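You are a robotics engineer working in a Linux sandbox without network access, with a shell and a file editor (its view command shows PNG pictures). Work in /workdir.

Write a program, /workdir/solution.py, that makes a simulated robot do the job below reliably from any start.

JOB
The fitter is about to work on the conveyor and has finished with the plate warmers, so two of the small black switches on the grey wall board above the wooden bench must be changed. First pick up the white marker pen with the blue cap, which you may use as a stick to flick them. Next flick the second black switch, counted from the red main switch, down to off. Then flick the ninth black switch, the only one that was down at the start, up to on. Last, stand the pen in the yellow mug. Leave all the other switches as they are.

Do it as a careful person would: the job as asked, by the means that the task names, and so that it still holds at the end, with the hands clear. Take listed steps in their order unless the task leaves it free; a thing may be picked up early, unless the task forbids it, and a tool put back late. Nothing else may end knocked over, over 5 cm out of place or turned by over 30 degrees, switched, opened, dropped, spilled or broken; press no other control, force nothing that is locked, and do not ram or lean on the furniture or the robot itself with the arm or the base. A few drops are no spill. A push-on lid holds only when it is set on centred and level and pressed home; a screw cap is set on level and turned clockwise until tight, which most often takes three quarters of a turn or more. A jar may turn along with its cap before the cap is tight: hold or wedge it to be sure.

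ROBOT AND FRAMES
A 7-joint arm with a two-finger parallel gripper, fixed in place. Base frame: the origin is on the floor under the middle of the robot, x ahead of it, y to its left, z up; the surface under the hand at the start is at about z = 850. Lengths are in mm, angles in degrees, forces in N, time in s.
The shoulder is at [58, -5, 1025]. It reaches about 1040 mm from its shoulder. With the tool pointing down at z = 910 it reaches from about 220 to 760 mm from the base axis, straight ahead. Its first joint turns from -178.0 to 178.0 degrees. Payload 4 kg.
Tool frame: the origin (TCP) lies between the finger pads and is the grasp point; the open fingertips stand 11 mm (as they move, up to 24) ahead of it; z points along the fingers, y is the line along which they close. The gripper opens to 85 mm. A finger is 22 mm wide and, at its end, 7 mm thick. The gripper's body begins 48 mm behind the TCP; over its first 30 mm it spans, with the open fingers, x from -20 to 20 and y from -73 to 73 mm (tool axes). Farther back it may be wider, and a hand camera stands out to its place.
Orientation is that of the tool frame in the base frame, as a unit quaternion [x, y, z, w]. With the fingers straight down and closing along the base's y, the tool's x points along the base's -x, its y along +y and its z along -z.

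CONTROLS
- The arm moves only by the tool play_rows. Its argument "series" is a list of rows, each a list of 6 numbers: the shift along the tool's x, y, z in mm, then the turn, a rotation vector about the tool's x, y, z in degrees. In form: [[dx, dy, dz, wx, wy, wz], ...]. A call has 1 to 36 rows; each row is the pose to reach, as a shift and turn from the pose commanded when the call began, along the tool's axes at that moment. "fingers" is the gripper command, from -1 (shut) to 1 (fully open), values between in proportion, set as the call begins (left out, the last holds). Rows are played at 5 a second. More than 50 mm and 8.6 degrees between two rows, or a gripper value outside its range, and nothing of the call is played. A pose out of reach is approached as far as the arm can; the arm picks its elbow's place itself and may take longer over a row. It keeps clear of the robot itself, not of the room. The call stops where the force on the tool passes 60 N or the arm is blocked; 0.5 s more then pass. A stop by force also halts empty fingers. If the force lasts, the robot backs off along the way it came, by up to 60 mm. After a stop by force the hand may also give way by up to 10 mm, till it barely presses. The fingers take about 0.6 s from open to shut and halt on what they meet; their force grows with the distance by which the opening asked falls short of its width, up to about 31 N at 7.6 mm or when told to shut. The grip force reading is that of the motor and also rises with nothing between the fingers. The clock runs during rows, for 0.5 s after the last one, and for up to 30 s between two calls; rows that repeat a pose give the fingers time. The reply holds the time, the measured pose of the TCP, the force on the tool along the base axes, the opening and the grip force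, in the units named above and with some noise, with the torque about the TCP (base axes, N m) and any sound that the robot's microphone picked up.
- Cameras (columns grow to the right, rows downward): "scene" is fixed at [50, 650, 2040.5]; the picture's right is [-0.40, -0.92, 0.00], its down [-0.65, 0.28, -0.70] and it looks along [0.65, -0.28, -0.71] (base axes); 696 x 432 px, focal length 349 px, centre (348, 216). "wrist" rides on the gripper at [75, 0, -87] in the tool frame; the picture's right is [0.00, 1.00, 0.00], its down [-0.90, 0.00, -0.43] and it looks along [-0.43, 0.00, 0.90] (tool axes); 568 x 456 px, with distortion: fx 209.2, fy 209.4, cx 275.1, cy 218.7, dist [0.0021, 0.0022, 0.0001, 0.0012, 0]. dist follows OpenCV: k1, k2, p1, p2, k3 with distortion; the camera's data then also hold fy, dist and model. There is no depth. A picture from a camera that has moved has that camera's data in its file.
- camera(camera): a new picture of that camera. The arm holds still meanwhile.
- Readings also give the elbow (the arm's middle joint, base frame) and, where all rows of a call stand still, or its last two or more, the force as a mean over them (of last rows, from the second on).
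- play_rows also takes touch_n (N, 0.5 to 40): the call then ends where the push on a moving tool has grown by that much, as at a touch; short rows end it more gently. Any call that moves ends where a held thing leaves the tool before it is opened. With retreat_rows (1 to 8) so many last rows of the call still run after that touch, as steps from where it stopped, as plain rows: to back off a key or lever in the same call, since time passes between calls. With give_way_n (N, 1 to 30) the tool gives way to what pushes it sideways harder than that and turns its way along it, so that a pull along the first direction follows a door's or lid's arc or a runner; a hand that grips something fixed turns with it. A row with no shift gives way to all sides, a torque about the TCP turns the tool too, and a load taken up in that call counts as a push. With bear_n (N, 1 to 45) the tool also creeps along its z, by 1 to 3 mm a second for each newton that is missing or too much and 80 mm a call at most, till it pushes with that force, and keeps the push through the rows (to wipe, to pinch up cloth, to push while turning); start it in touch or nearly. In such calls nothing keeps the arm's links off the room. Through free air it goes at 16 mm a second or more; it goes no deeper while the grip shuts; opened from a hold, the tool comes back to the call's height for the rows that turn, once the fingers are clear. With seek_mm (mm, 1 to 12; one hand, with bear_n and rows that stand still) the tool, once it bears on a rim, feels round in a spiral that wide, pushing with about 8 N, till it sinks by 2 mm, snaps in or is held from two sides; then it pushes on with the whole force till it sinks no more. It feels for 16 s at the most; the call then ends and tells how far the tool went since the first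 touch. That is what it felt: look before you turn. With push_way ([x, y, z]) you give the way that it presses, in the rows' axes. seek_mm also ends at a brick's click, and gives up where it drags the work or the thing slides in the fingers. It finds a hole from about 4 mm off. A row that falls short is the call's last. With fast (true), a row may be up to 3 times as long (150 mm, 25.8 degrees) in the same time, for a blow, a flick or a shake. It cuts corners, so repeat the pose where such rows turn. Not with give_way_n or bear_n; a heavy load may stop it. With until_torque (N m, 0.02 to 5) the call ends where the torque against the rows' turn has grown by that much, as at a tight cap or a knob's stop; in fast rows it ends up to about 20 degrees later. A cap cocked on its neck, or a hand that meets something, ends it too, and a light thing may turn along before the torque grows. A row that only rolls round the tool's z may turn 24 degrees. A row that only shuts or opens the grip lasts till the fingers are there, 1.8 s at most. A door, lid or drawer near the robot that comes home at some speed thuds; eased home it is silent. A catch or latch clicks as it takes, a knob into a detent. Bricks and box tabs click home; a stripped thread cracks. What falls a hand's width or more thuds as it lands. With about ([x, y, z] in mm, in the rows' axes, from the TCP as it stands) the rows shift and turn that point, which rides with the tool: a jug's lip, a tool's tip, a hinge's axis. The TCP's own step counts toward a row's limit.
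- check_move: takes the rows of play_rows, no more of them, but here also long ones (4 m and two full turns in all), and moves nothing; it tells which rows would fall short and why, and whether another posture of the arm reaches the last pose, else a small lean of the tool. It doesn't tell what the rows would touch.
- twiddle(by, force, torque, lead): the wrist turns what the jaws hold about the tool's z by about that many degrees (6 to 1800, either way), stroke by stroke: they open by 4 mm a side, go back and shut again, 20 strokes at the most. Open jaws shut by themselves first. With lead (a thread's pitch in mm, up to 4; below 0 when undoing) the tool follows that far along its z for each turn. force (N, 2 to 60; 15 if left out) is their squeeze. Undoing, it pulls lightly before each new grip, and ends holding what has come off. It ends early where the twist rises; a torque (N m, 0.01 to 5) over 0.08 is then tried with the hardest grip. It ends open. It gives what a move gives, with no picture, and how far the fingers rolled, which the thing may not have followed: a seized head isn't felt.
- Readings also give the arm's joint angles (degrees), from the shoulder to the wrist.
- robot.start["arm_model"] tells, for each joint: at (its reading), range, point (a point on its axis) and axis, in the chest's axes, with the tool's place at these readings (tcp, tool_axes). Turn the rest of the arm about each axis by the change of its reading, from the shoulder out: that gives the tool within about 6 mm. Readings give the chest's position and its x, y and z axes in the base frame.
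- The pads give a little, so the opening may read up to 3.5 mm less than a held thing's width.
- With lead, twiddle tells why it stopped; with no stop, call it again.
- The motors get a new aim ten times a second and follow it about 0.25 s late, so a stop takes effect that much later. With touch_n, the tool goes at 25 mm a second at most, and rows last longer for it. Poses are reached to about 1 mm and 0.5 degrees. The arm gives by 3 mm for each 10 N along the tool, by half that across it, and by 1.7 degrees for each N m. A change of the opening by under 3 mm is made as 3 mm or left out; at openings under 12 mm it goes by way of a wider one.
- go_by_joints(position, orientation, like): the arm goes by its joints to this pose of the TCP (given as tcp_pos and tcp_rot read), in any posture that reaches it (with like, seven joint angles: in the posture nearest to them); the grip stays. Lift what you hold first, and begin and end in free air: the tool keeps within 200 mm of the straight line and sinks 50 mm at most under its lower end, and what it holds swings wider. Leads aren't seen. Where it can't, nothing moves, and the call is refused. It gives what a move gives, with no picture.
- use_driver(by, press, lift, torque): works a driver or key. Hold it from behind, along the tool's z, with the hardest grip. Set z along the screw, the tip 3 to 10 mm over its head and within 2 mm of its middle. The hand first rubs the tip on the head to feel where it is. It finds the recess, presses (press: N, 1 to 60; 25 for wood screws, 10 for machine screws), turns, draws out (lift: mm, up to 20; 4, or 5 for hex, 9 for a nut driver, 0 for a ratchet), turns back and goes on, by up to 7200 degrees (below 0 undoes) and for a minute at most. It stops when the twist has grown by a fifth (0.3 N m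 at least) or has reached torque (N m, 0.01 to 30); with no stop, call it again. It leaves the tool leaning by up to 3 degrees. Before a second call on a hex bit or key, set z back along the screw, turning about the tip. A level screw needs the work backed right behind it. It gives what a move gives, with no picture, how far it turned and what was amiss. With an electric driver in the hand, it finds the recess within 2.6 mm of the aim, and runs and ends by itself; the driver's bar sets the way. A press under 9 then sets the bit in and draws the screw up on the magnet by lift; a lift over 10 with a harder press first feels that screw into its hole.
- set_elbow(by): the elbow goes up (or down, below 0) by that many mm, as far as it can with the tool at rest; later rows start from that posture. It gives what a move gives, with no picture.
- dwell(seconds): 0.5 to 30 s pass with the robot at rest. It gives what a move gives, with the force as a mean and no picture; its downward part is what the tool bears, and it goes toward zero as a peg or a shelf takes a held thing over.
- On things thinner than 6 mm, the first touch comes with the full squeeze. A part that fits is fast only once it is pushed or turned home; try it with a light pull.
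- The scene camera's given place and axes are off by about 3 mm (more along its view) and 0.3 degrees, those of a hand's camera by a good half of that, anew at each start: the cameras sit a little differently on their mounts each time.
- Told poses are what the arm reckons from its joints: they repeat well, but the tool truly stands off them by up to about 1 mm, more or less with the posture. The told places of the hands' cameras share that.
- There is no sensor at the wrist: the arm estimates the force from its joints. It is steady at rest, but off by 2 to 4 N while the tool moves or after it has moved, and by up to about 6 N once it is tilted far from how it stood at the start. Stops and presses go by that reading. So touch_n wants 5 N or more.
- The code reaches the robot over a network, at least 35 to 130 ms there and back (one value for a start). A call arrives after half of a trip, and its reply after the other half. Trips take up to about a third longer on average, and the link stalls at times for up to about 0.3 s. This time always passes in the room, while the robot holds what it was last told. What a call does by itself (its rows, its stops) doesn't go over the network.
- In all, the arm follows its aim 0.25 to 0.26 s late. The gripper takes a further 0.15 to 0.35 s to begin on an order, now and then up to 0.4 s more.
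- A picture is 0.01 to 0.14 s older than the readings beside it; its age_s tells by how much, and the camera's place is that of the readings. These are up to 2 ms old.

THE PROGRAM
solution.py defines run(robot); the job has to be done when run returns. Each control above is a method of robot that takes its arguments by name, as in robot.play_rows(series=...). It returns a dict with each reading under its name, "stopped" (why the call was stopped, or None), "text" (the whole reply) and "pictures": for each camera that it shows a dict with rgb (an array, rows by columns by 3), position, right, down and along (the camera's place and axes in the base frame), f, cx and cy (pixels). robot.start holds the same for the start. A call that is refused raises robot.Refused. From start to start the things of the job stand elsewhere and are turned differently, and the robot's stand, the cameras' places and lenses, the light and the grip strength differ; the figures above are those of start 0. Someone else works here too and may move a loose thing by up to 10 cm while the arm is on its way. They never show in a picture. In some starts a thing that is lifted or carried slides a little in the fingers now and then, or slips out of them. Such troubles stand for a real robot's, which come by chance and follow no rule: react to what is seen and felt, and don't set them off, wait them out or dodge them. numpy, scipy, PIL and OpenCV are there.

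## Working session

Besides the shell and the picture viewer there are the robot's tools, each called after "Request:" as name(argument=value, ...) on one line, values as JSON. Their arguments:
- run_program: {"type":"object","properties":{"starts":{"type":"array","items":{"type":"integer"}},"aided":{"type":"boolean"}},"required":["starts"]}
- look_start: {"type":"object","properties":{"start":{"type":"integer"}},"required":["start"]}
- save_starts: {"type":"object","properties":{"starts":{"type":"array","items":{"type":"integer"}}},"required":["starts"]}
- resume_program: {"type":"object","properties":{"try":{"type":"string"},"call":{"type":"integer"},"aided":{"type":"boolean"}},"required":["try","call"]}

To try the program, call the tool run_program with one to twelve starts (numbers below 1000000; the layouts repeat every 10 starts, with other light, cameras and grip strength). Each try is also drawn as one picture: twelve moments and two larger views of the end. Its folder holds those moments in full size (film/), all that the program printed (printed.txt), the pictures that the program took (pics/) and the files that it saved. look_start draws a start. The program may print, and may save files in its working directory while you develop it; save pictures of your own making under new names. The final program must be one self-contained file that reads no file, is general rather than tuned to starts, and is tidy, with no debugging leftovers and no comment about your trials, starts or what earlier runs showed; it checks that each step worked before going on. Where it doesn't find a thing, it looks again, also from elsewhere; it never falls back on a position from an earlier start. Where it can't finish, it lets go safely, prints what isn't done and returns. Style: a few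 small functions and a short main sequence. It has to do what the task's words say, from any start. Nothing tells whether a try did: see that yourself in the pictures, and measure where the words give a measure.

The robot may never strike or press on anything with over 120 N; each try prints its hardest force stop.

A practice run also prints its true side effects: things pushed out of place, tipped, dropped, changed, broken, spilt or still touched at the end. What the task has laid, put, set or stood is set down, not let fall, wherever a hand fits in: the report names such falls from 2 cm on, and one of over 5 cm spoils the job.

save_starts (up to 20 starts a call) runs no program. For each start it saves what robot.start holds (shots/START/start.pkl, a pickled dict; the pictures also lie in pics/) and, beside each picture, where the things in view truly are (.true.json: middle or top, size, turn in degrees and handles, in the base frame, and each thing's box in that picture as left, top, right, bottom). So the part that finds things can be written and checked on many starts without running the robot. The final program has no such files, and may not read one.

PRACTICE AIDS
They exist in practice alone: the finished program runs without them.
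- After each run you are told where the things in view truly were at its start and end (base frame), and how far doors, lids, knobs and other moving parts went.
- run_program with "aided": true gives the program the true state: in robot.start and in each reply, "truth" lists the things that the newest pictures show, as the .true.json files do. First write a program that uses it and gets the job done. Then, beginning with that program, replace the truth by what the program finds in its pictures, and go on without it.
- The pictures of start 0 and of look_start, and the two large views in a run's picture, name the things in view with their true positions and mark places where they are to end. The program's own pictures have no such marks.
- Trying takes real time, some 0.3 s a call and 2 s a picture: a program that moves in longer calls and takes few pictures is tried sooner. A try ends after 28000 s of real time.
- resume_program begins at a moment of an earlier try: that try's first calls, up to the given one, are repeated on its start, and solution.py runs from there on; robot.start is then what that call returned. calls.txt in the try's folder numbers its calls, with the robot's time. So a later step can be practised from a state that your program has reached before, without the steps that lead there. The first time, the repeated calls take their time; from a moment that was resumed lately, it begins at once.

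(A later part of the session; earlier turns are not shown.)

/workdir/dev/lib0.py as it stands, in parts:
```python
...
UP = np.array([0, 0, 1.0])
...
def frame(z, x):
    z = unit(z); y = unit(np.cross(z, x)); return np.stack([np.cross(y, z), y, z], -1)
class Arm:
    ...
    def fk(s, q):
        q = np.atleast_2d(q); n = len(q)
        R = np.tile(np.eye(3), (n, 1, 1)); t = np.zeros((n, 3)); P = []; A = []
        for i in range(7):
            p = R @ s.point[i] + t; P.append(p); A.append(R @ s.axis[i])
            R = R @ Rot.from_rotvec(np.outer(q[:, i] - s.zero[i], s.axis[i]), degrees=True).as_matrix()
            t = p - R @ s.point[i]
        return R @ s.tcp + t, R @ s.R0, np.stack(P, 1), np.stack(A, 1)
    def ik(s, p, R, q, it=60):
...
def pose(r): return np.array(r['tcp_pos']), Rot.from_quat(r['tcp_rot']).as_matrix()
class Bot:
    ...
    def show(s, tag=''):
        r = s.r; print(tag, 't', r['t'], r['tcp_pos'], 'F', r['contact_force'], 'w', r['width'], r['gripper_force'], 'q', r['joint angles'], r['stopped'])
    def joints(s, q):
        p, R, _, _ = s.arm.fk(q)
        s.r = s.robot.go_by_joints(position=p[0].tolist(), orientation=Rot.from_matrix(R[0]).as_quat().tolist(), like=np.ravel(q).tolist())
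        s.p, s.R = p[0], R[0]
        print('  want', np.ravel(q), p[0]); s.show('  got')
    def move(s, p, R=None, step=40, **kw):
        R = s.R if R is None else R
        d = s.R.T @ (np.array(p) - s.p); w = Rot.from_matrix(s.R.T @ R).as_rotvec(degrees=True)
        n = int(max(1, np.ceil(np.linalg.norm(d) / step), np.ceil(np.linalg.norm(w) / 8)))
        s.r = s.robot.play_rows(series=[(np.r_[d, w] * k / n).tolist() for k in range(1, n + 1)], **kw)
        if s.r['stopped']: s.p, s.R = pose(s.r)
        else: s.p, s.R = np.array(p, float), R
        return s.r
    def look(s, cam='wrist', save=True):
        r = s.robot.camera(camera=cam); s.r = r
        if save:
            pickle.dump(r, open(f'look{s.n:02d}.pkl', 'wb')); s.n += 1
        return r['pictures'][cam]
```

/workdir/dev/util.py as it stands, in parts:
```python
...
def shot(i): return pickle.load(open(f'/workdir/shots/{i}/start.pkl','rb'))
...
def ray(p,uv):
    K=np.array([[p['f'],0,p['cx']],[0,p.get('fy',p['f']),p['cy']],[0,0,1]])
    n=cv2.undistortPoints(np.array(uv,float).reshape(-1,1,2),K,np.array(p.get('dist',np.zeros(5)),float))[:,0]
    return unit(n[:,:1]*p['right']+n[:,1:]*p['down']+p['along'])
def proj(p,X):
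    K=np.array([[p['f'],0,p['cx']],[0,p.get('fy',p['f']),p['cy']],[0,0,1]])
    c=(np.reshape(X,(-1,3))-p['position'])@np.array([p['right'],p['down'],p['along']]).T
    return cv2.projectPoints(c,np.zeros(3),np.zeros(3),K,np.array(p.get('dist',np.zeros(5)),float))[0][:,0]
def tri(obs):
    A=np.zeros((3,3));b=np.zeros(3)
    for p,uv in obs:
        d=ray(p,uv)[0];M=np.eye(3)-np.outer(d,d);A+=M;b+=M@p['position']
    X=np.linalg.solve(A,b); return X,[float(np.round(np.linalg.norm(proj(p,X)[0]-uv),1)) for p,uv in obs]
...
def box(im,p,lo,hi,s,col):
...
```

```bash
cd /workdir/dev && cat > lib1.py <<'E'
FURN = np.array([
    [(190, -480, 0), (800, 720, 850)], [(750, -2000, 0), (900, 2000, 3000)],
    [(660, -310, 1290), (800, 510, 1610)], [(630, -260, 1410), (670, 465, 1460)],
    [(495, -360, 800), (665, 45, 955)], [(550, -90, 900), (610, 30, 1110)], [(560, -310, 900), (600, -90, 1260)],
    [(495, -300, 900), (600, -130, 1040)], [(400, 315, 800), (460, 600, 1120)], [(515, 160, 800), (700, 620, 1020)]], float)
SELF = np.array([[(-80, 155, 700), (-20, 215, 1500)], [(-85, 100, 1480), (60, 260, 1610)], [(10, -50, 0), (110, 50, 1080)], [(-100, -160, 0), (170, 230, 750)]], float)
HAND = np.array([(0, s * y, z, r) for s in (-1, 1) for y, z, r in [(32, -12, 15), (42, -30, 16), (55, -55, 17), (55, -75, 17), (25, -70, 25)]]
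                + [(0, 0, -100, 42), (0, 0, -140, 45), (75, 0, -92, 25), (52, 20, -165, 32), (52, -20, -165, 32), (0, 0, 5, 15)], float)
def sdf(X, boxes):
    d = np.maximum(boxes[:, 0] - X[..., None, :], X[..., None, :] - boxes[:, 1])
    return (np.linalg.norm(np.maximum(d, 0), axis=-1) + np.minimum(d.max(-1), 0)).min(-1)
def clearance(arm, q, Rr=np.eye(3), tr=np.zeros(3)):
    p, R, P, _ = arm.fk(q)
    X = [P[:, 1] + (P[:, 3] - P[:, 1]) * k for k in (.35, .5, .65, .8, 1)] + [P[:, 3] + (P[:, 5] - P[:, 3]) * k for k in (.2, .4, .6, .8, 1)] + [P[:, 5] + (p - P[:, 5]) * k for k in (.2, .4)]
    X = np.concatenate([np.stack(X, 1), p[:, None] + HAND[:, :3] @ R.transpose(0, 2, 1)], 1)
    r = np.r_[52, 52, 52, 55, 65, 55, 48, 45, 45, 55, 48, 45, HAND[:, 3]]
    return np.minimum(sdf((X - tr) @ Rr, FURN) - r, sdf(X, SELF) - r).min(1)
rng = np.random.default_rng(0)
def solve(b, p, R):
    q0 = np.array(b.r['joint angles']); lim = b.arm.lim
    seeds = np.vstack([q0, q0 + rng.normal(0, 30, (20, 7)), rng.uniform(lim[:, 0], lim[:, 1], (40, 7)) * .7])
    q, e = b.arm.ik(np.array(p, float), R, seeds)
    c = clearance(b.arm, q, *b.room); m = np.minimum(q - lim[:, 0], lim[:, 1] - q).min(1)
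    s = np.minimum(c, 50) + np.minimum(m, 25) - .15 * np.linalg.norm(q - q0, axis=1) - 1000 * (e > .5)
    i = s.argmax(); print('solve clear', round(c[i]), 'margin', round(m[i]), 'err', round(e[i], 1)); return q[i]
def goto(b, p, R):
    q1 = solve(b, p, R); q0 = np.array(b.r['joint angles'])
    need = min(30, clearance(b.arm, [q0, q1], *b.room).min() - 3)
    for k in range(400):
        via = (q0 + q1) / 2 + rng.normal(0, min(k * .5, 40), 7)
        if (via < b.arm.lim[:, 0] + 4).any() or (via > b.arm.lim[:, 1] - 4).any(): continue
        if clearance(b.arm, np.vstack([np.linspace(q0, via, 25), np.linspace(via, q1, 25)]), *b.room).min() > need: break
    else: raise RuntimeError('no path')
    print('via', k)
    for a, c in ((q0, via), (via, q1)):
        for q in np.linspace(a, c, 1 + int(np.ceil(np.abs(c - a).max() / 50)))[1:]: b.joints(q)
    b.p, b.R = np.array(p, float), R
E
cat > e1.py <<'E'
def run(robot):
    b = Bot(robot); b.show('start'); b.room = (np.eye(3), np.zeros(3))
    R = frame([1, 0, 0.3], UP)
    goto(b, [480, 100, 1440], R); b.look(); b.look('scene')
    b.move([560, 334, 1400], R); b.show(); b.look()
    b.move([600, 334, 1380], R); b.show(); b.look()
    b.move([560, 100, 1420], R); b.show(); b.look()
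    b.move([560, -72, 1420], R); b.show(); b.look()
    goto(b, [600, -60, 1380], frame([1, -1.5, 0.2], UP)); b.look()
    R3 = frame([1, 0, -0.7], UP)
    goto(b, [500, 0, 1250], R3); b.look()
    goto(b, [500, 230, 1250], R3); b.look()
    R4 = frame([1, 0, -2], UP)
    goto(b, [420, 90, 980], R4); b.look()
    goto(b, [420, -60, 980], R4); b.look()
    goto(b, [400, -260, 1000], R4); b.look()
    goto(b, [470, 110, 1020], frame([0.3, -1, -1], UP)); b.look()
E
cat lib0.py lib1.py e1.py > ../solution.py
```

```text
(no output)
```

Request:
run_program(starts=[0])

```text
start 0: the program crashed; ended at 19 s after 14 calls; force stops 0; side effects: none; picture: runs/003_start0/film.png
truly, at the start (base frame, mm): marker pen middle [436.0, -65.0, 859.0], turned -153.0 degrees; conveyor breaker middle [650.0, 334.0, 1443.0], turned to 60.0 degrees (shut 0.0, open 60.0); warmers breaker middle [650.0, -72.0, 1427.0], turned to -0.0 degrees (shut 0.0, open 60.0); mug middle [382.0, 186.0, 896.0], turned 53.0 degrees; test pump lever middle [580.0, -173.0, 1160.0], turned to -0.0 degrees (shut 0.0, open 30.0); cold tap middle [599.0, 235.0, 936.0], turned -90.0 degrees; standpipe middle [430.0, 345.0, 985.0], turned 0.0 degrees; hot tap middle [599.0, 345.0, 936.0], turned -90.0 degrees; cutlery breaker middle [650.0, 102.0, 1443.0], turned to 60.0 degrees (shut 0.0, open 60.0); lift breaker middle [650.0, 44.0, 1443.0], turned to 60.0 degrees (shut 0.0, open 60.0); glasswashers breaker middle [650.0, 160.0, 1443.0], turned to 60.0 degrees (shut 0.0, open 60.0); potwash breaker middle [650.0, -14.0, 1443.0], turned to 60.0 degrees (shut 0.0, open 60.0); standpipe middle [430.0, 420.0, 985.0], turned 0.0 degrees; extractor breaker middle [650.0, 218.0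, 1443.0], turned to 60.0 degrees (shut 0.0, open 60.0); water pump pliers middle [260.0, -99.0, 858.0], turned 85.0 degrees; disposer breaker middle [650.0, 276.0, 1443.0], turned to 60.0 degrees (shut 0.0, open 60.0)
truly, at the end (base frame, mm): marker pen middle [436.0, -65.0, 859.0], turned -153.0 degrees; conveyor breaker middle [650.0, 334.0, 1443.0], turned to 60.0 degrees (shut 0.0, open 60.0); warmers breaker middle [650.0, -72.0, 1427.0], turned to -0.0 degrees (shut 0.0, open 60.0); mug middle [382.0, 186.0, 896.0], turned 53.0 degrees; bench breaker middle [650.0, -130.0, 1443.0], turned to 60.0 degrees (shut 0.0, open 60.0); potwash breaker middle [650.0, -14.0, 1443.0], turned to 60.0 degrees (shut 0.0, open 60.0); crushers breaker middle [650.0, -188.0, 1443.0], turned to 60.0 degrees (shut 0.0, open 60.0); lift breaker middle [650.0, 44.0, 1443.0], turned to 60.0 degrees (shut 0.0, open 60.0); baler breaker middle [650.0, -246.0, 1443.0], turned to 60.0 degrees (shut 0.0, open 60.0); cutlery breaker middle [650.0, 102.0, 1443.0], turned to 60.0 degrees (shut 0.0, open 60.0); glasswashers breaker middle [650.0, 160.0, 1443.0], turned to 60.0 degrees (shut 0.0, open 60.0); test pump lever middle [580.0, -173.0, 1160.0], turned to -0.0 degrees (shut 0.0, open 30.0); extractor breaker middle [650.0, 218.0, 1443.0], turned to 60.0 degrees (shut 0.0, open 60.0); disposer breaker middle [650.0, 276.0, 1443.0], turned to 60.0 degrees (shut 0.0, open 60.0)
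truly, parts that move: conveyor breaker turns from 0 (shut) to 60 (open) degrees: 60 at the start, 60 to 60 on the way, 60 at the end; warmers breaker turns from 0 (shut) to 60 (open) degrees: -0 at the start, -0 to -0 on the way, -0 at the end; test pump lever turns from 0 (shut) to 30 (open) degrees: -0 at the start, -0 to -0 on the way, -0 at the end; cutlery breaker turns from 0 (shut) to 60 (open) degrees: 60 at the start, 60 to 60 on the way, 60 at the end; lift breaker turns from 0 (shut) to 60 (open) degrees: 60 at the start, 60 to 60 on the way, 60 at the end; glasswashers breaker turns from 0 (shut) to 60 (open) degrees: 60 at the start, 60 to 60 on the way, 60 at the end; potwash breaker turns from 0 (shut) to 60 (open) degrees: 60 at the start, 60 to 60 on the way, 60 at the end; extractor breaker turns from 0 (shut) to 60 (open) degrees: 60 at the start, 60 to 60 on the way, 60 at the end
start t 0.0 [490.0, 83.0, 1129.4] F [0.0, 0.0, 0.0] w 85.1 0.0 q [-20.9, 24.4, -52.8, 69.5, 19.2, 94.8, 152.4] None
solve clear 29 margin 22 err 0.0
via 0
  want [-14.5  12.7 -44.5  82.8   3.2  62.3 123.9] [ 517.2  222.1 1149.7]
  got t 2.4 [516.9, 222.6, 1149.9] F [-0.8, -1.6, 0.3] w 85.1 0.1 q [-15.2, 13.1, -45.9, 82.4, 4.0, 62.8, 123.1] None
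  want [ -8.1   1.1 -36.3  96.  -12.9  29.8  95.5] [ 537.   295.3 1227.5]
  got t 4.9 [537.0, 294.7, 1227.2] F [-4.1, 1.6, 0.5] w 85.1 0.0 q [-12.8, 1.2, -40.9, 96.0, -12.7, 29.8, 95.2] None
  want [ -1.8 -10.6 -28.  109.3 -28.9  -2.7  67. ] [ 537.9  257.  1344. ]
  got t 7.4 [537.6, 257.3, 1343.7] F [-2.8, 2.0, 0.1] w 85.1 0.1 q [-2.4, -10.7, -28.5, 109.2, -32.4, -2.4, 70.2] None
  want [  4.6 -22.3 -19.7 122.5 -45.  -35.2  38.5] [ 480.  100. 1440.]
  got t 9.8 [479.4, 99.7, 1440.2] F [-1.8, 2.5, 2.1] w 85.1 0.1 q [2.1, -22.8, -20.8, 122.5, -43.7, -33.9, 36.7] None
 t 12.7 [559.6, 332.9, 1400.7] F [-2.4, 1.5, 3.3] w 85.1 0.0 q [20.0, 21.3, -52.5, 97.8, -51.8, -83.9, 66.8] None
 t 14.6 [599.7, 333.8, 1380.7] F [-2.5, 0.9, 1.9] w 85.1 0.1 q [18.4, 25.8, -51.0, 96.3, -47.4, -82.5, 64.7] None
 t 17.4 [559.9, 100.2, 1420.2] F [-2.9, 2.9, 2.0] w 85.1 0.0 q [-15.8, -10.8, -33.5, 118.7, -29.5, -39.1, 22.9] None
 t 19.1 [561.0, -71.9, 1419.6] F [-2.9, 3.8, 4.5] w 85.1 0.0 q [-7.0, -11.2, 10.5, 120.9, 27.6, -40.0, -24.8] None
Traceback (most recent call last):
  File "solution.py", line 102, in run
    goto(b, [600, -60, 1380], frame([1, -1.5, 0.2], UP)); b.look()
    ~~~~^^^^^^^^^^^^^^^^^^^^^^^^^^^^^^^^^^^^^^^^^^^^^^^^
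  File "solution.py", line 83, in goto
    q1 = solve(b, p, R); q0 = np.array(b.r['joint angles'])
  File "solution.py", line 76, in solve
    q0 = np.array(b.r['joint angles']); lim = b.arm.lim
                  ~~~^^^^^^^^^^^^^^^^
KeyError: 'joint angles'
```

```bash
cd /workdir; ls runs/003_start0 runs/003_start0/pics; python3 - <<'E'
import pickle,numpy as np,cv2,glob
fs=sorted(glob.glob('/workdir/runs/003_start0/**/look*.pkl',recursive=True)); print(fs)
L=[pickle.load(open(f,'rb')) for f in fs]; print(list(L[0]),L[0]['text'])
ims=[l['pictures']['wrist']['rgb'] for l in L if 'wrist' in l['pictures']]
cv2.imwrite('/tmp/a.png',np.vstack([np.hstack(ims[:2]),np.hstack([ims[2],ims[4]])])[...,::-1])
E
```

```text
runs/003_start0:
calls.txt
film
film.png
look00.pkl
look01.pkl
look02.pkl
look03.pkl
look04.pkl
look05.pkl
pics
printed.txt
solution.py

runs/003_start0/pics:
000_scene.json
000_scene.png
000_wrist.json
000_wrist.png
006_wrist.json
006_wrist.png
007_scene.json
007_scene.png
009_wrist.json
009_wrist.png
011_wrist.json
011_wrist.png
014_wrist.json
014_wrist.png
016_wrist.json
016_wrist.png
['/workdir/runs/003_start0/look00.pkl', '/workdir/runs/003_start0/look01.pkl', '/workdir/runs/003_start0/look02.pkl', '/workdir/runs/003_start0/look03.pkl', '/workdir/runs/003_start0/look04.pkl', '/workdir/runs/003_start0/look05.pkl']
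['stopped', 'text', 'taken', 'pictures'] taken
```

View /tmp/a.png

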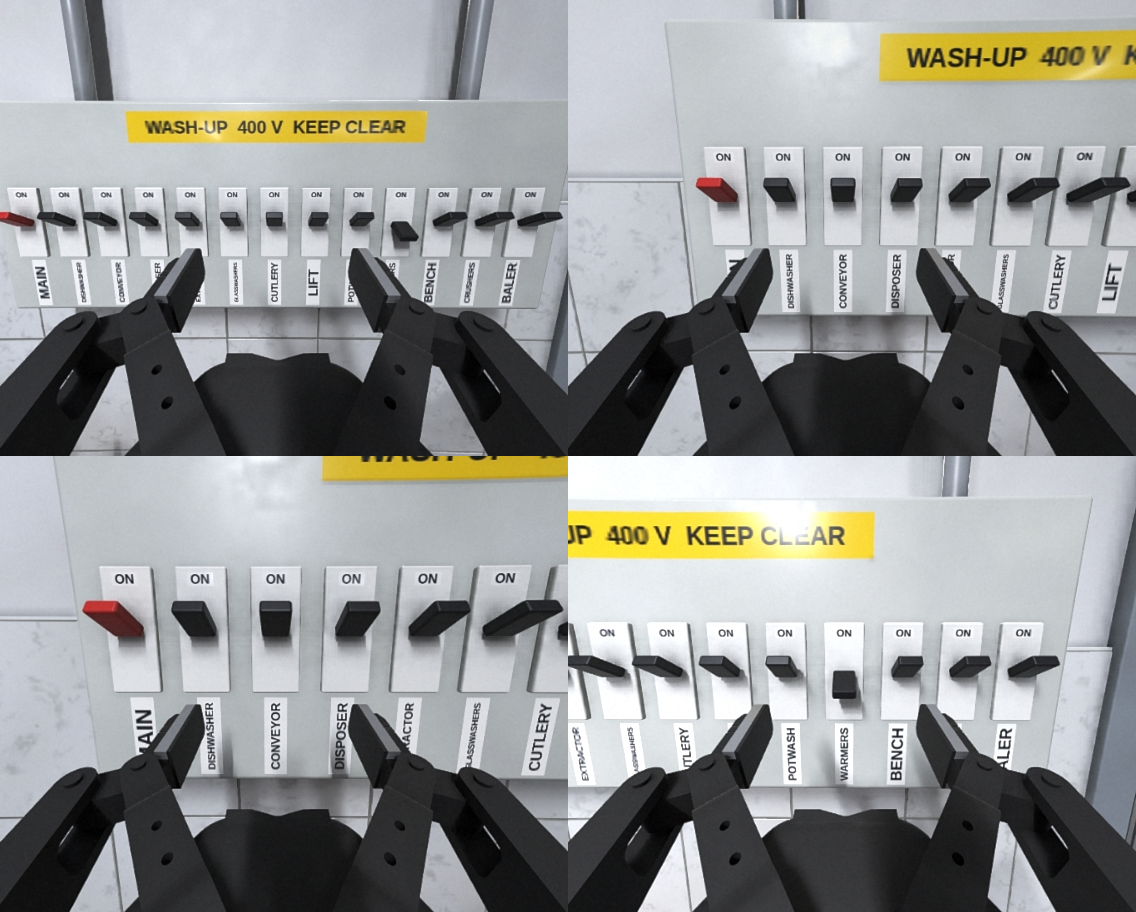

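```bash
cd /workdir/dev && sed -i "s/r = s.robot.camera(camera=cam); s.r = r/r = s.robot.camera(camera=cam)/" lib0.py && cat > e1.py <<'E'
def run(robot):
    b = Bot(robot); b.room = (np.eye(3), np.zeros(3))
    goto(b, [600, -60, 1380], frame([1, -1.5, 0.2], UP)); b.look()
    R3 = frame([1, 0, -0.7], UP)
    goto(b, [500, 0, 1250], R3); b.look()
    goto(b, [500, 230, 1250], R3); b.look()
    R4 = frame([1, 0, -2], UP)
    goto(b, [420, 90, 980], R4); b.look()
    goto(b, [420, -60, 980], R4); b.look()
    goto(b, [400, -260, 1000], R4); b.look()
    goto(b, [470, 110, 1020], frame([0.3, -1, -1], UP)); b.look()
E
sed -i "s/print('  want', np.ravel(q), p\[0\]); s.show('  got')/print('  go err', np.abs(np.ravel(q) - s.r['joint angles']).max().round(1), s.r['stopped'])/" lib0.py
cat lib0.py lib1.py e1.py > ../solution.py
```

```text
(no output)
```

Request:
run_program(starts=[0], aided=true)

```text
start 0: the program crashed; ended at 0 s after 0 calls; force stops 0; side effects: none; picture: runs/004_start0/film.png
truly, at the start (base frame, mm): marker pen middle [436.0, -65.0, 859.0], turned -153.0 degrees; conveyor breaker middle [650.0, 334.0, 1443.0], turned to 60.0 degrees (shut 0.0, open 60.0); warmers breaker middle [650.0, -72.0, 1427.0], turned to -0.0 degrees (shut 0.0, open 60.0); mug middle [382.0, 186.0, 896.0], turned 53.0 degrees; test pump lever middle [580.0, -173.0, 1160.0], turned to -0.0 degrees (shut 0.0, open 30.0); cold tap middle [599.0, 235.0, 936.0], turned -90.0 degrees; standpipe middle [430.0, 345.0, 985.0], turned 0.0 degrees; hot tap middle [599.0, 345.0, 936.0], turned -90.0 degrees; cutlery breaker middle [650.0, 102.0, 1443.0], turned to 60.0 degrees (shut 0.0, open 60.0); lift breaker middle [650.0, 44.0, 1443.0], turned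 to 60.0 degrees (shut 0.0, open 60.0); glasswashers breaker middle [650.0, 160.0, 1443.0], turned to 60.0 degrees (shut 0.0, open 60.0); potwash breaker middle [650.0, -14.0, 1443.0], turned to 60.0 degrees (shut 0.0, open 60.0); standpipe middle [430.0, 420.0, 985.0], turned 0.0 degrees; extractor breaker middle [650.0, 218.0, 1443.0], turned to 60.0 degrees (shut 0.0, open 60.0); water pump pliers middle [260.0, -99.0, 858.0], turned 85.0 degrees; disposer breaker middle [650.0, 276.0, 1443.0], turned to 60.0 degrees (shut 0.0, open 60.0)
truly, at the end (base frame, mm): marker pen middle [436.0, -65.0, 859.0], turned -153.0 degrees; conveyor breaker middle [650.0, 334.0, 1443.0], turned to 60.0 degrees (shut 0.0, open 60.0); warmers breaker middle [650.0, -72.0, 1427.0], turned to -0.0 degrees (shut 0.0, open 60.0); mug middle [382.0, 186.0, 896.0], turned 53.0 degrees; test pump lever middle [580.0, -173.0, 1160.0], turned to -0.0 degrees (shut 0.0, open 30.0); cold tap middle [599.0, 235.0, 936.0], turned -90.0 degrees; standpipe middle [430.0, 345.0, 985.0], turned 0.0 degrees; hot tap middle [599.0, 345.0, 936.0], turned -90.0 degrees; cutlery breaker middle [650.0, 102.0, 1443.0], turned to 60.0 degrees (shut 0.0, open 60.0); lift breaker middle [650.0, 44.0, 1443.0], turned to 60.0 degrees (shut 0.0, open 60.0); glasswashers breaker middle [650.0, 160.0, 1443.0], turned to 60.0 degrees (shut 0.0, open 60.0); potwash breaker middle [650.0, -14.0, 1443.0], turned to 60.0 degrees (shut 0.0, open 60.0); standpipe middle [430.0, 420.0, 985.0], turned 0.0 degrees; extractor breaker middle [650.0, 218.0, 1443.0], turned to 60.0 degrees (shut 0.0, open 60.0); water pump pliers middle [260.0, -99.0, 858.0], turned 85.0 degrees; disposer breaker middle [650.0, 276.0,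 1443.0], turned to 60.0 degrees (shut 0.0, open 60.0)
truly, parts that move: conveyor breaker turns from 0 (shut) to 60 (open) degrees: 60 at the start, 60 to 60 on the way, 60 at the end; warmers breaker turns from 0 (shut) to 60 (open) degrees: -0 at the start, -0 to -0 on the way, -0 at the end; test pump lever turns from 0 (shut) to 30 (open) degrees: -0 at the start, -0 to -0 on the way, -0 at the end; cutlery breaker turns from 0 (shut) to 60 (open) degrees: 60 at the start, 60 to 60 on the way, 60 at the end; lift breaker turns from 0 (shut) to 60 (open) degrees: 60 at the start, 60 to 60 on the way, 60 at the end; glasswashers breaker turns from 0 (shut) to 60 (open) degrees: 60 at the start, 60 to 60 on the way, 60 at the end; potwash breaker turns from 0 (shut) to 60 (open) degrees: 60 at the start, 60 to 60 on the way, 60 at the end; extractor breaker turns from 0 (shut) to 60 (open) degrees: 60 at the start, 60 to 60 on the way, 60 at the end
solve clear 18 margin 53 err 0.0
Traceback (most recent call last):
  File "solution.py", line 96, in run
    goto(b, [600, -60, 1380], frame([1, -1.5, 0.2], UP)); b.look()
    ~~~~^^^^^^^^^^^^^^^^^^^^^^^^^^^^^^^^^^^^^^^^^^^^^^^^
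  File "solution.py", line 89, in goto
    else: raise RuntimeError('no path')
          ^^^^^^^^^^^^^^^^^^^^^^^^^^^^^
RuntimeError: no path
```

```bash
cd /workdir/dev && python3 - <<'E'
s=open('lib1.py').read()
s=s[:s.index('def goto')]+'''
def route(b, q0, q1):
    ends = np.array([q0, q1]); have = clearance(b.arm, ends, *b.room)
    def free(a, c):
        q = np.linspace(a, c, 2 + int(np.linalg.norm(c - a) / 2.5))
        need = np.minimum(30, (have - 2 + .5 * np.linalg.norm(q[:, None] - ends, axis=2)).min(1))
        ok = clearance(b.arm, q, *b.room) > need
        return q[:len(q) if ok.all() else ok.argmin()], ok.all()
    if free(q0, q1)[1]: return [q0, q1]
    trees = [[[q0]], [[q1]]]
    for k in range(1500):
        aim = np.clip(ends.mean(0) + rng.normal(0, 20 + min(k * .3, 50), 7) + rng.uniform(-.6, .6) * (q1 - q0), b.arm.lim[:, 0] + 5, b.arm.lim[:, 1] - 5)
        got = []
        for tree in trees[::1 if k % 2 else -1]:
            near = min(tree, key=lambda w: np.linalg.norm(w[-1] - aim))
            q, ok = free(near[-1], aim)
            if not ok and len(q) < 6: break
            aim = q[-1 if ok else -3]; tree.append(near + [aim]); got.append(ok)
        if len(got) == 2 and got[1]: break
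    else: raise RuntimeError('no path')
    way = trees[0][-1] + trees[1][-1][-2::-1]; out = [q0]; i = 0
    while i < len(way) - 1:
        i = next((j for j in range(len(way) - 1, i + 1, -1) if free(way[i], way[j])[1]), i + 1); out.append(way[i])
    print('rrt', k, len(way), len(out))
    return out
def goto(b, p, R):
    way = route(b, np.array(b.r['joint angles']), solve(b, p, R))
    for a, c in zip(way, way[1:]):
        for q in np.linspace(a, c, 1 + int(np.ceil(np.abs(c - a).max() / 50)))[1:]: b.joints(q)
    b.p, b.R = np.array(p, float), R
'''
open('lib1.py','w').write(s)
E
cat lib0.py lib1.py e1.py > ../solution.py
cat > mock.py <<'E'
import sys,time; sys.path.insert(0,'/workdir/dev')
from util import *
class Mock:
    class Refused(Exception): pass
    def __init__(s,i): s.start=shot(i); s.arm=Arm(s.start); s.q=np.array(s.start['joint angles'])
    def rep(s):
        p,R,_,_=s.arm.fk(s.q); return dict(t=0,tcp_pos=p[0].round(1).tolist(),tcp_rot=Rot.from_matrix(R[0]).as_quat().tolist(),contact_force=[0,0,0],width=85,gripper_force=0,stopped=None,**{'joint angles':s.q.round(1).tolist()})
    def go_by_joints(s,position,orientation,like): s.q=np.array(like); return s.rep()
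    def play_rows(s,series,**k):
        p,R,_,_=s.arm.fk(s.q)
        for r in series: s.q=s.arm.ik(p[0]+R[0]@r[:3],R[0]@Rot.from_rotvec(r[3:],degrees=True).as_matrix(),s.q,15)[0][0]
        return s.rep()
    def camera(s,camera): return {'pictures':{camera:None}}
if __name__=='__main__':
    import runpy,os; os.chdir('/tmp'); t=time.time(); runpy.run_path('/workdir/solution.py')['run'](Mock(int(sys.argv[1]))); print(time.time()-t)
E
python3 mock.py 0 | grep -v 'go err'
```

```text
solve clear 18 margin 53 err 0.0Traceback (most recent call last):
  File "/workdir/dev/mock.py", line 15, in <module>
    import runpy,os; os.chdir('/tmp'); t=time.time(); runpy.run_path('/workdir/solution.py')['run'](Mock(int(sys.argv[1]))); print(time.time()-t)
                                                      ~~~~~~~~~~~~~~~~~~~~~~~~~~~~~~~~~~~~~~~~~~~~~^^^^^^^^^^^^^^^^^^^^^^^^
  File "/workdir/solution.py", line 114, in run
    goto(b, [600, -60, 1380], frame([1, -1.5, 0.2], UP)); b.look()
    ~~~~^^^^^^^^^^^^^^^^^^^^^^^^^^^^^^^^^^^^^^^^^^^^^^^^
  File "/workdir/solution.py", line 108, in goto
    way = route(b, np.array(b.r['joint angles']), solve(b, p, R))
  File "/workdir/solution.py", line 101, in route
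    else: raise RuntimeError('no path')
          ^^^^^^^^^^^^^^^^^^^^^^^^^^^^^
RuntimeError: no path
```

```bash
cd /workdir/dev && cat > /tmp/t.py <<'E'
from mock import *
exec(open('lib1.py').read())
b=Bot(Mock(0)); b.room=(np.eye(3),np.zeros(3))
q0=np.array(b.r['joint angles']); q1=solve(b,[600, -60, 1380], frame([1, -1.5, 0.2], UP)); print(q1)
print(clearance(b.arm,np.linspace(q0,q1,30)))
print(b.arm.fk(q1)[2])
for j in range(7):
    print(j,[clearance(b.arm,q1+d*np.eye(7)[j]).round() for d in (-10,10)])
E
PYTHONPATH=. python3 /tmp/t.py
```

```text
Traceback (most recent call last):
  File "/tmp/t.py", line 1, in <module>
    from mock import *
  File "/workdir/dev/mock.py", line 2, in <module>
    from util import *
  File "/workdir/dev/util.py", line 1, in <module>
    from lib0 import *
  File "/workdir/dev/lib0.py", line 1, in <module>
    import numpy as np, cv2, pickle
ModuleNotFoundError: No module named 'cv2'
```

```bash
cd /workdir/dev && cp /tmp/t.py t.py && python3 t.py
```

```text
solve clear 18 margin 53 err 0.0
[-119.5  -73.5  -46.4   88.5  -46.6   37.6  -16.6]
[ 27.8  31.   33.8  36.   37.8  39.1  39.9  40.2  29.2  11.5  -4.5 -20.9 -26.4 -35.5 -53.5 -51.4 -46.2 -35.6 -13.8   0.8  15.6  21.4  22.3  23.3  24.2  24.9
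  25.4  25.6  20.4  17.9]
[[[  59.9   -0.1  896.5]
  [  55.2    2.5 1024.9]
  [ 149.   181.2 1084.7]
  [ 252.9  355.6 1140.2]
  [ 371.3  249.2 1275.1]
  [ 429.2  195.8 1345.8]
  [ 521.6   57.5 1364.2]]]
0 [array([20.]), array([19.])]
1 [array([-3.]), array([17.])]
2 [array([-16.]), array([25.])]
3 [array([-25.]), array([25.])]
4 [array([2.]), array([25.])]
5 [array([-11.]), array([25.])]
6 [array([13.]), array([23.])]
```

```bash
cd /workdir/dev && sed -i 's/- .15 \* np.linalg.norm(q - q0, axis=1) - 1000/- .1 * np.linalg.norm(q - q0, axis=1) - .3 * np.linalg.norm((q - [0, 0, 0, 90, 0, 45, 0]) * [1, 1.5, 1, .3, .7, .3, .3], axis=1) - 1000/' lib1.py && sed -i 's/goto(b, \[600, -60, 1380\], frame(\[1, -1.5, 0.2\], UP))/goto(b, [590, -60, 1400], frame([1, -1.2, 0.1], UP))/' e1.py && cat lib0.py lib1.py e1.py > ../solution.py; python3 mock.py 0 | grep -v 'go err'
```

```text
solve clear 10 margin 40 err 0.0
rrt 73 11 7
solve clear 32 margin 38 err 0.0
rrt 26 7 3
solve clear 28 margin 50 err 0.0
solve clear 40 margin 17 err 0.0
solve clear 40 margin 15 err 0.0
solve clear 38 margin 31 err 0.0
solve clear 13 margin 34 err 0.0
rrt 15 9 3
0.8526718616485596
```

Request:
run_program(starts=[0], aided=true)

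```text
start 0: the program ran to its end; ended at 65 s after 31 calls; force stops 0; side effects: none; picture: runs/005_start0/film.png
truly, at the start (base frame, mm): marker pen middle [436.0, -65.0, 859.0], turned -153.0 degrees; conveyor breaker middle [650.0, 334.0, 1443.0], turned to 60.0 degrees (shut 0.0, open 60.0); warmers breaker middle [650.0, -72.0, 1427.0], turned to -0.0 degrees (shut 0.0, open 60.0); mug middle [382.0, 186.0, 896.0], turned 53.0 degrees; test pump lever middle [580.0, -173.0, 1160.0], turned to -0.0 degrees (shut 0.0, open 30.0); cold tap middle [599.0, 235.0, 936.0], turned -90.0 degrees; standpipe middle [430.0, 345.0, 985.0], turned 0.0 degrees; hot tap middle [599.0, 345.0, 936.0], turned -90.0 degrees; cutlery breaker middle [650.0, 102.0, 1443.0], turned to 60.0 degrees (shut 0.0, open 60.0); lift breaker middle [650.0, 44.0, 1443.0], turned to 60.0 degrees (shut 0.0, open 60.0); glasswashers breaker middle [650.0, 160.0, 1443.0], turned to 60.0 degrees (shut 0.0, open 60.0); potwash breaker middle [650.0, -14.0, 1443.0], turned to 60.0 degrees (shut 0.0, open 60.0); standpipe middle [430.0, 420.0, 985.0], turned 0.0 degrees; extractor breaker middle [650.0, 218.0, 1443.0], turned to 60.0 degrees (shut 0.0, open 60.0); water pump pliers middle [260.0, -99.0, 858.0], turned 85.0 degrees; disposer breaker middle [650.0, 276.0, 1443.0], turned to 60.0 degrees (shut 0.0, open 60.0)
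truly, at the end (base frame, mm): marker pen middle [436.0, -65.0, 859.0], turned -153.0 degrees; conveyor breaker middle [650.0, 334.0, 1443.0], turned to 60.0 degrees (shut 0.0, open 60.0); warmers breaker middle [650.0, -72.0, 1427.0], turned to -0.0 degrees (shut 0.0, open 60.0); mug middle [382.0, 186.0, 896.0], turned 53.0 degrees; cold tap middle [599.0, 235.0, 936.0], turned -90.0 degrees; standpipe middle [430.0, 345.0, 985.0], turned 0.0 degrees; hot tap middle [599.0, 345.0, 936.0], turned -90.0 degrees; standpipe middle [430.0, 420.0, 985.0], turned 0.0 degrees; test pump lever middle [580.0, -173.0, 1160.0], turned to -0.0 degrees (shut 0.0, open 30.0); water pump pliers middle [260.0, -99.0, 858.0], turned 85.0 degrees; cold tap middle [599.0, 455.0, 936.0], turned -90.0 degrees; standpipe middle [430.0, 495.0, 985.0], turned 0.0 degrees; test pump bleed switch middle [489.0, -270.0, 900.0], turned to -0.0 degrees (shut 0.0, open 90.0)
truly, parts that move: conveyor breaker turns from 0 (shut) to 60 (open) degrees: 60 at the start, 60 to 60 on the way, 60 at the end; warmers breaker turns from 0 (shut) to 60 (open) degrees: -0 at the start, -0 to -0 on the way, -0 at the end; test pump lever turns from 0 (shut) to 30 (open) degrees: -0 at the start, -0 to -0 on the way, -0 at the end; cutlery breaker turns from 0 (shut) to 60 (open) degrees: 60 at the start, 60 to 60 on the way, 60 at the end; lift breaker turns from 0 (shut) to 60 (open) degrees: 60 at the start, 60 to 60 on the way, 60 at the end; glasswashers breaker turns from 0 (shut) to 60 (open) degrees: 60 at the start, 60 to 60 on the way, 60 at the end; potwash breaker turns from 0 (shut) to 60 (open) degrees: 60 at the start, 60 to 60 on the way, 60 at the end; extractor breaker turns from 0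 (shut) to 60 (open) degrees: 60 at the start, 60 to 60 on the way, 60 at the end
solve clear 10 margin 40 err 0.0
rrt 73 11 7
  go err 1.5 None
  go err 1.3 None
  go err 0.6 None
  go err 1.7 None
  go err 2.3 None
  go err 4.3 None
  go err 2.6 None
  go err 1.1 None
solve clear 32 margin 38 err 0.0
rrt 26 7 3
  go err 0.4 None
  go err 0.7 None
  go err 6.2 None
  go err 0.5 None
solve clear 28 margin 50 err 0.0
  go err 1.1 None
  go err 5.5 None
solve clear 40 margin 17 err 0.0
  go err 11.5 None
solve clear 40 margin 15 err 0.0
  go err 9.0 None
  go err 0.5 None
solve clear 38 margin 31 err 0.0
  go err 4.2 None
  go err 0.7 None
solve clear 13 margin 34 err 0.0
rrt 15 9 3
  go err 1.9 None
  go err 0.5 None
  go err 0.8 None
  go err 3.9 None
  go err 0.4 None
```

```bash
cd /workdir/dev; python3 - <<'E'
from util import *
import glob
exec(open('lib1.py').read())
L=[pickle.load(open(f,'rb'))['pictures']['wrist'] for f in sorted(glob.glob('/workdir/runs/005_start0/look*.pkl'))]
ims=[]
for p in L[1:]:
    im=p['rgb'].copy()
    for k,b in enumerate(FURN[4:]): box(im,p,b[0],b[1],1,[(0,255,0),(0,255,255),(255,0,255),(255,255,0)][k%4])
    ims.append(im)
cv2.imwrite('/tmp/a.png',np.vstack([np.hstack(ims[:3]),np.hstack(ims[3:])])[...,::-1])
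cv2.imwrite('/tmp/b.png',cv2.resize(L[0]['rgb'][100:330,100:500],None,fx=2.5,fy=2.5,interpolation=cv2.INTER_CUBIC)[...,::-1])
E
```

```text
(no output)
```

View /tmp/a.png

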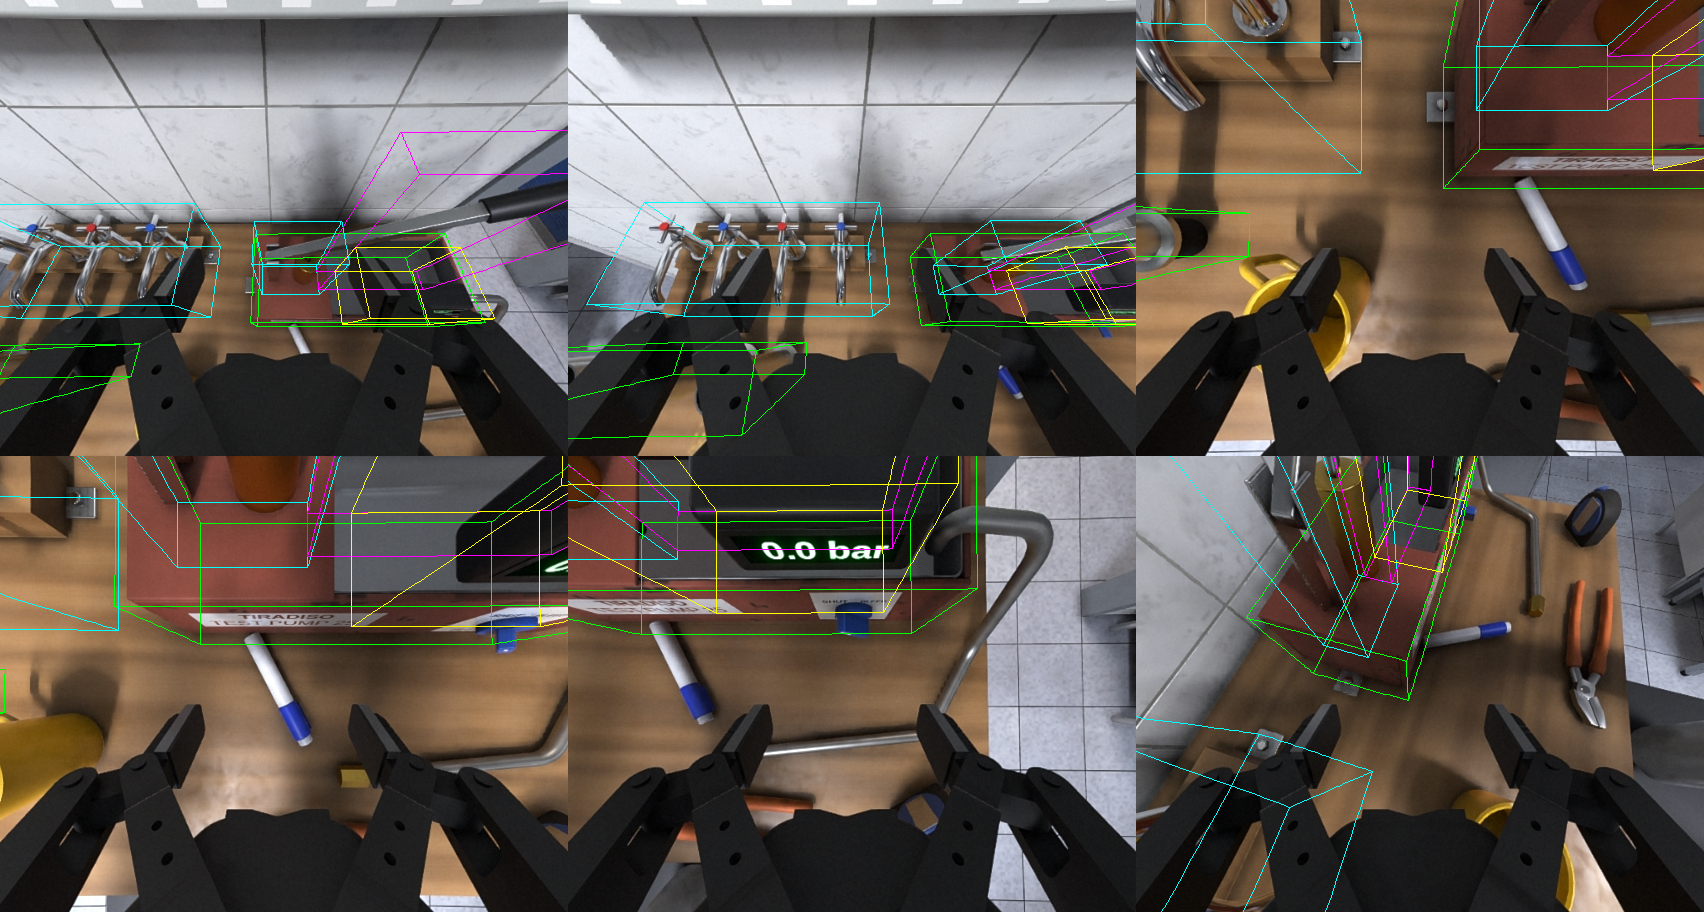

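```bash
cd /workdir/dev; python3 - <<'E'
from util import *
import glob
L=[pickle.load(open(f,'rb'))['pictures']['wrist'] for f in sorted(glob.glob('/workdir/runs/005_start0/look*.pkl'))]
B=[pickle.load(open(f,'rb'))['pictures'].get('wrist') for f in sorted(glob.glob('/workdir/runs/003_start0/look*.pkl'))]
print('pump tfl',tri([(L[3],(319,177)),(L[4],(127,142)),(L[6],(272,236))]))
def onplane(p,uv,ax,v):
    d=ray(p,uv)[0]; return p['position']+d*(v-p['position'][ax])/d[ax]
print(onplane(L[5],(400,130),2,950))
print('disp',tri([(L[4],(456,122)),(L[5],(146,112))]), onplane(L[5],(337,112),0,510))
print('hose',onplane(L[5],(480,60),0,515))
print('tap tip',tri([(L[3],(55,105)),(L[2],(272,303))]))
print('wall',onplane(L[1],(300,222),2,850))
print('bench front',onplane(L[3],(200,441),2,850), 'right',onplane(L[5],(420,200),2,850))
for uv in [(127,111),(427,111),(425,143),(129,143)]: print('label',onplane(B[0],uv,0,670))
print('labelTL',tri([(B[0],(127,111)),(B[2],(880-568,33))]),'BL',tri([(B[0],(129,143)),(B[2],(880-568,80)),(B[3],(323,24))]))
print('labelTR',tri([(B[0],(427,111)),(B[5],(874-568,511-456))]),'BR',tri([(B[0],(425,143)),(B[5],(873-568,558-456))]))
print('board TL',tri([(B[2],(665-568,22))]*1+[(B[2],(665-568,22))]) if 0 else onplane(B[2],(97,22),0,670), onplane(B[5],(1092-568,497-456),0,670), onplane(B[0],(280,308),0,670))
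# lever wire frames
def lever(y,a,l=32,w=10,t=5):
    a=np.radians(a); d=np.array([-np.cos(a),0,np.sin(a)]); n=np.array([np.sin(a),0,np.cos(a)])
    return np.array([[664,y,1435]+d*i+np.array([0,j,0])+n*k for i in (0,l) for j in(-w,w) for k in(-t,t)])
out=[]
for p,(x0,y0) in ((B[3],(70,100)),(L[0],(130,120))):
    s=4; im=cv2.resize(p['rgb'][y0:y0+150,x0:x0+330],None,fx=s,fy=s,interpolation=cv2.INTER_CUBIC)
    for k in range(0,13,1):
        if k%2==0 and k!=2: continue
        u=((proj(p,lever(450-58*k,-30 if k==9 else 30))-(x0,y0)+.5)*s).astype(int)
        for a in range(8):
            for b in (1,2,4):
                if not a&b: cv2.line(im,tuple(u[a]),tuple(u[a|b]),(0,255,0),1)
    out.append(im)
cv2.imwrite('/tmp/a.png',np.vstack(out)[...,::-1])
E
```

```text
pump tfl (array([493.4,  58. , 925.9]), [13.8, 22.5, 9.3])
[ 499.1 -356.5  950. ]
disp (array([ 507.1, -168.9,  965.5]), [1.8, 1.5]) [ 510.  -306.3  956.5]
hose [ 515.  -370.4  998.5]
tap tip (array([524.5, 235.8, 952.7]), [0.5, 0.2])
wall [750.3 -67.8 850. ]
bench front [200.8 174.2 850. ] right [ 455.4 -439.3  850. ]
label [ 670.   295.5 1584.5]
label [ 670.   -99.7 1583.8]
label [ 670.  -101.7 1543.6]
label [ 670.   297.3 1544.1]
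labelTL (array([ 674.3,  298.8, 1586.6]), [0.6, 1.0]) BL (array([ 670.8,  298.4, 1545.1]), [0.8, 0.9, 0.5])
labelTR (array([ 669.9, -100. , 1584.3]), [0.6, 0.8]) BR (array([ 666.9,  -99.8, 1543.3]), [0.3, 0.4])
board TL [ 670.   494.3 1592.8] [ 670.  -295.4 1594.2] [ 670.    92.4 1302.6]
```

View /tmp/a.png

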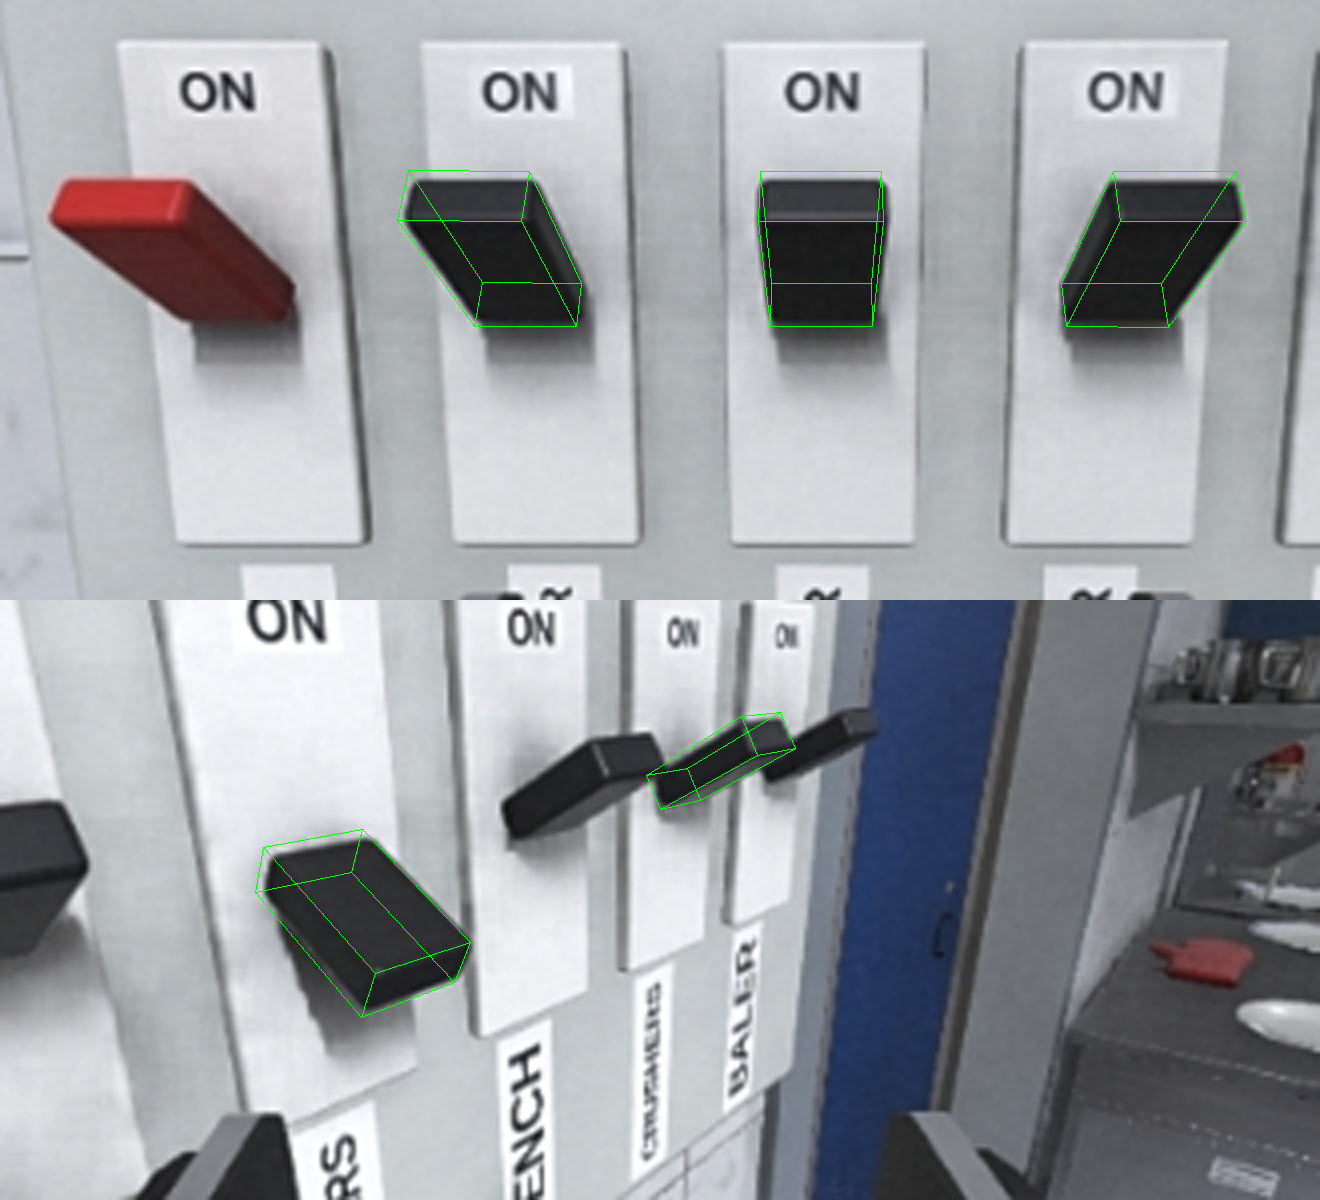

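```bash
cd /workdir/dev && cat > e2.py <<'E'
def tell(b, names=('marker pen', 'conveyor breaker', 'warmers breaker')):
    r = b.robot.camera(camera='wrist'); pickle.dump(r, open(f'look{b.n:02d}.pkl', 'wb')); b.n += 1
    for t in r.get('truth', []):
        if t['name'] == 'marker pen':
            p, R = pose(b.r); print('   pen in tool', R.T @ (t['centre'] - p), t['yaw'], t['tilt'], t['foot_top_z'])
        elif t['name'] in names: print('   ', t['name'], t['now'])
def run(robot):
    b = Bot(robot); b.room = (np.eye(3), np.zeros(3))
    t = [t for t in robot.start['truth'] if t['name'] == 'marker pen'][0]
    c = np.array(t['centre']); a = np.array([np.cos(np.radians(t['yaw'])), np.sin(np.radians(t['yaw'])), 0])
    R = frame(-UP, -a); g = c + 31 * a; g[2] = 876.5
    goto(b, g + 100 * UP, R); b.move(b.p, fingers=0.0); b.show('pre'); tell(b)
    b.move(g + 25 * UP); tell(b)
    b.move(g, step=10); b.show('down')
    b.r = robot.play_rows(series=[[0] * 6] * 5, fingers=-1); b.show('shut'); tell(b)
    b.move(g + 120 * UP); b.show('lift'); tell(b)
    R = frame([1, 0, 0], UP)
    goto(b, [560, 334, 1500], R); b.show('front'); tell(b)
    b.move([664 - 23 - 17, 334, 1500]); b.show('over'); tell(b)
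    for z in range(1494, 1465, -3):
        r = b.move([624, 334, z]); print(z - 35.5 - 1435, r['tcp_pos'], r['contact_force'], r['width'], r['stopped'], [l for l in r['text'].split('\n') if 'sound' in l or 'heard' in l], [t['now'] for t in robot.camera(camera='wrist')['truth'] if t['name'] == 'conveyor breaker'])
    tell(b)
    b.move([624, 334, 1500]); b.move([560, 334, 1500]); tell(b)
    goto(b, [560, -72, 1305], R); tell(b)
    b.move([624, -72, 1305]); b.show('under'); tell(b)
    for z in range(1314, 1343, 3):
        r = b.move([624, -72, z]); print(z + 97.5 - 1435, r['tcp_pos'], r['contact_force'], r['width'], r['stopped'], [l for l in r['text'].split('\n') if 'sound' in l or 'heard' in l], [t['now'] for t in robot.camera(camera='wrist')['truth'] if t['name'] == 'warmers breaker'])
    b.move([624, -72, 1310]); b.move([540, -72, 1330]); tell(b)
E
sed -i "s/; print('  go err'.*$//; /print('  go err'/d" lib0.py
cat lib0.py lib1.py e2.py > ../solution.py
```

```text
(no output)
```

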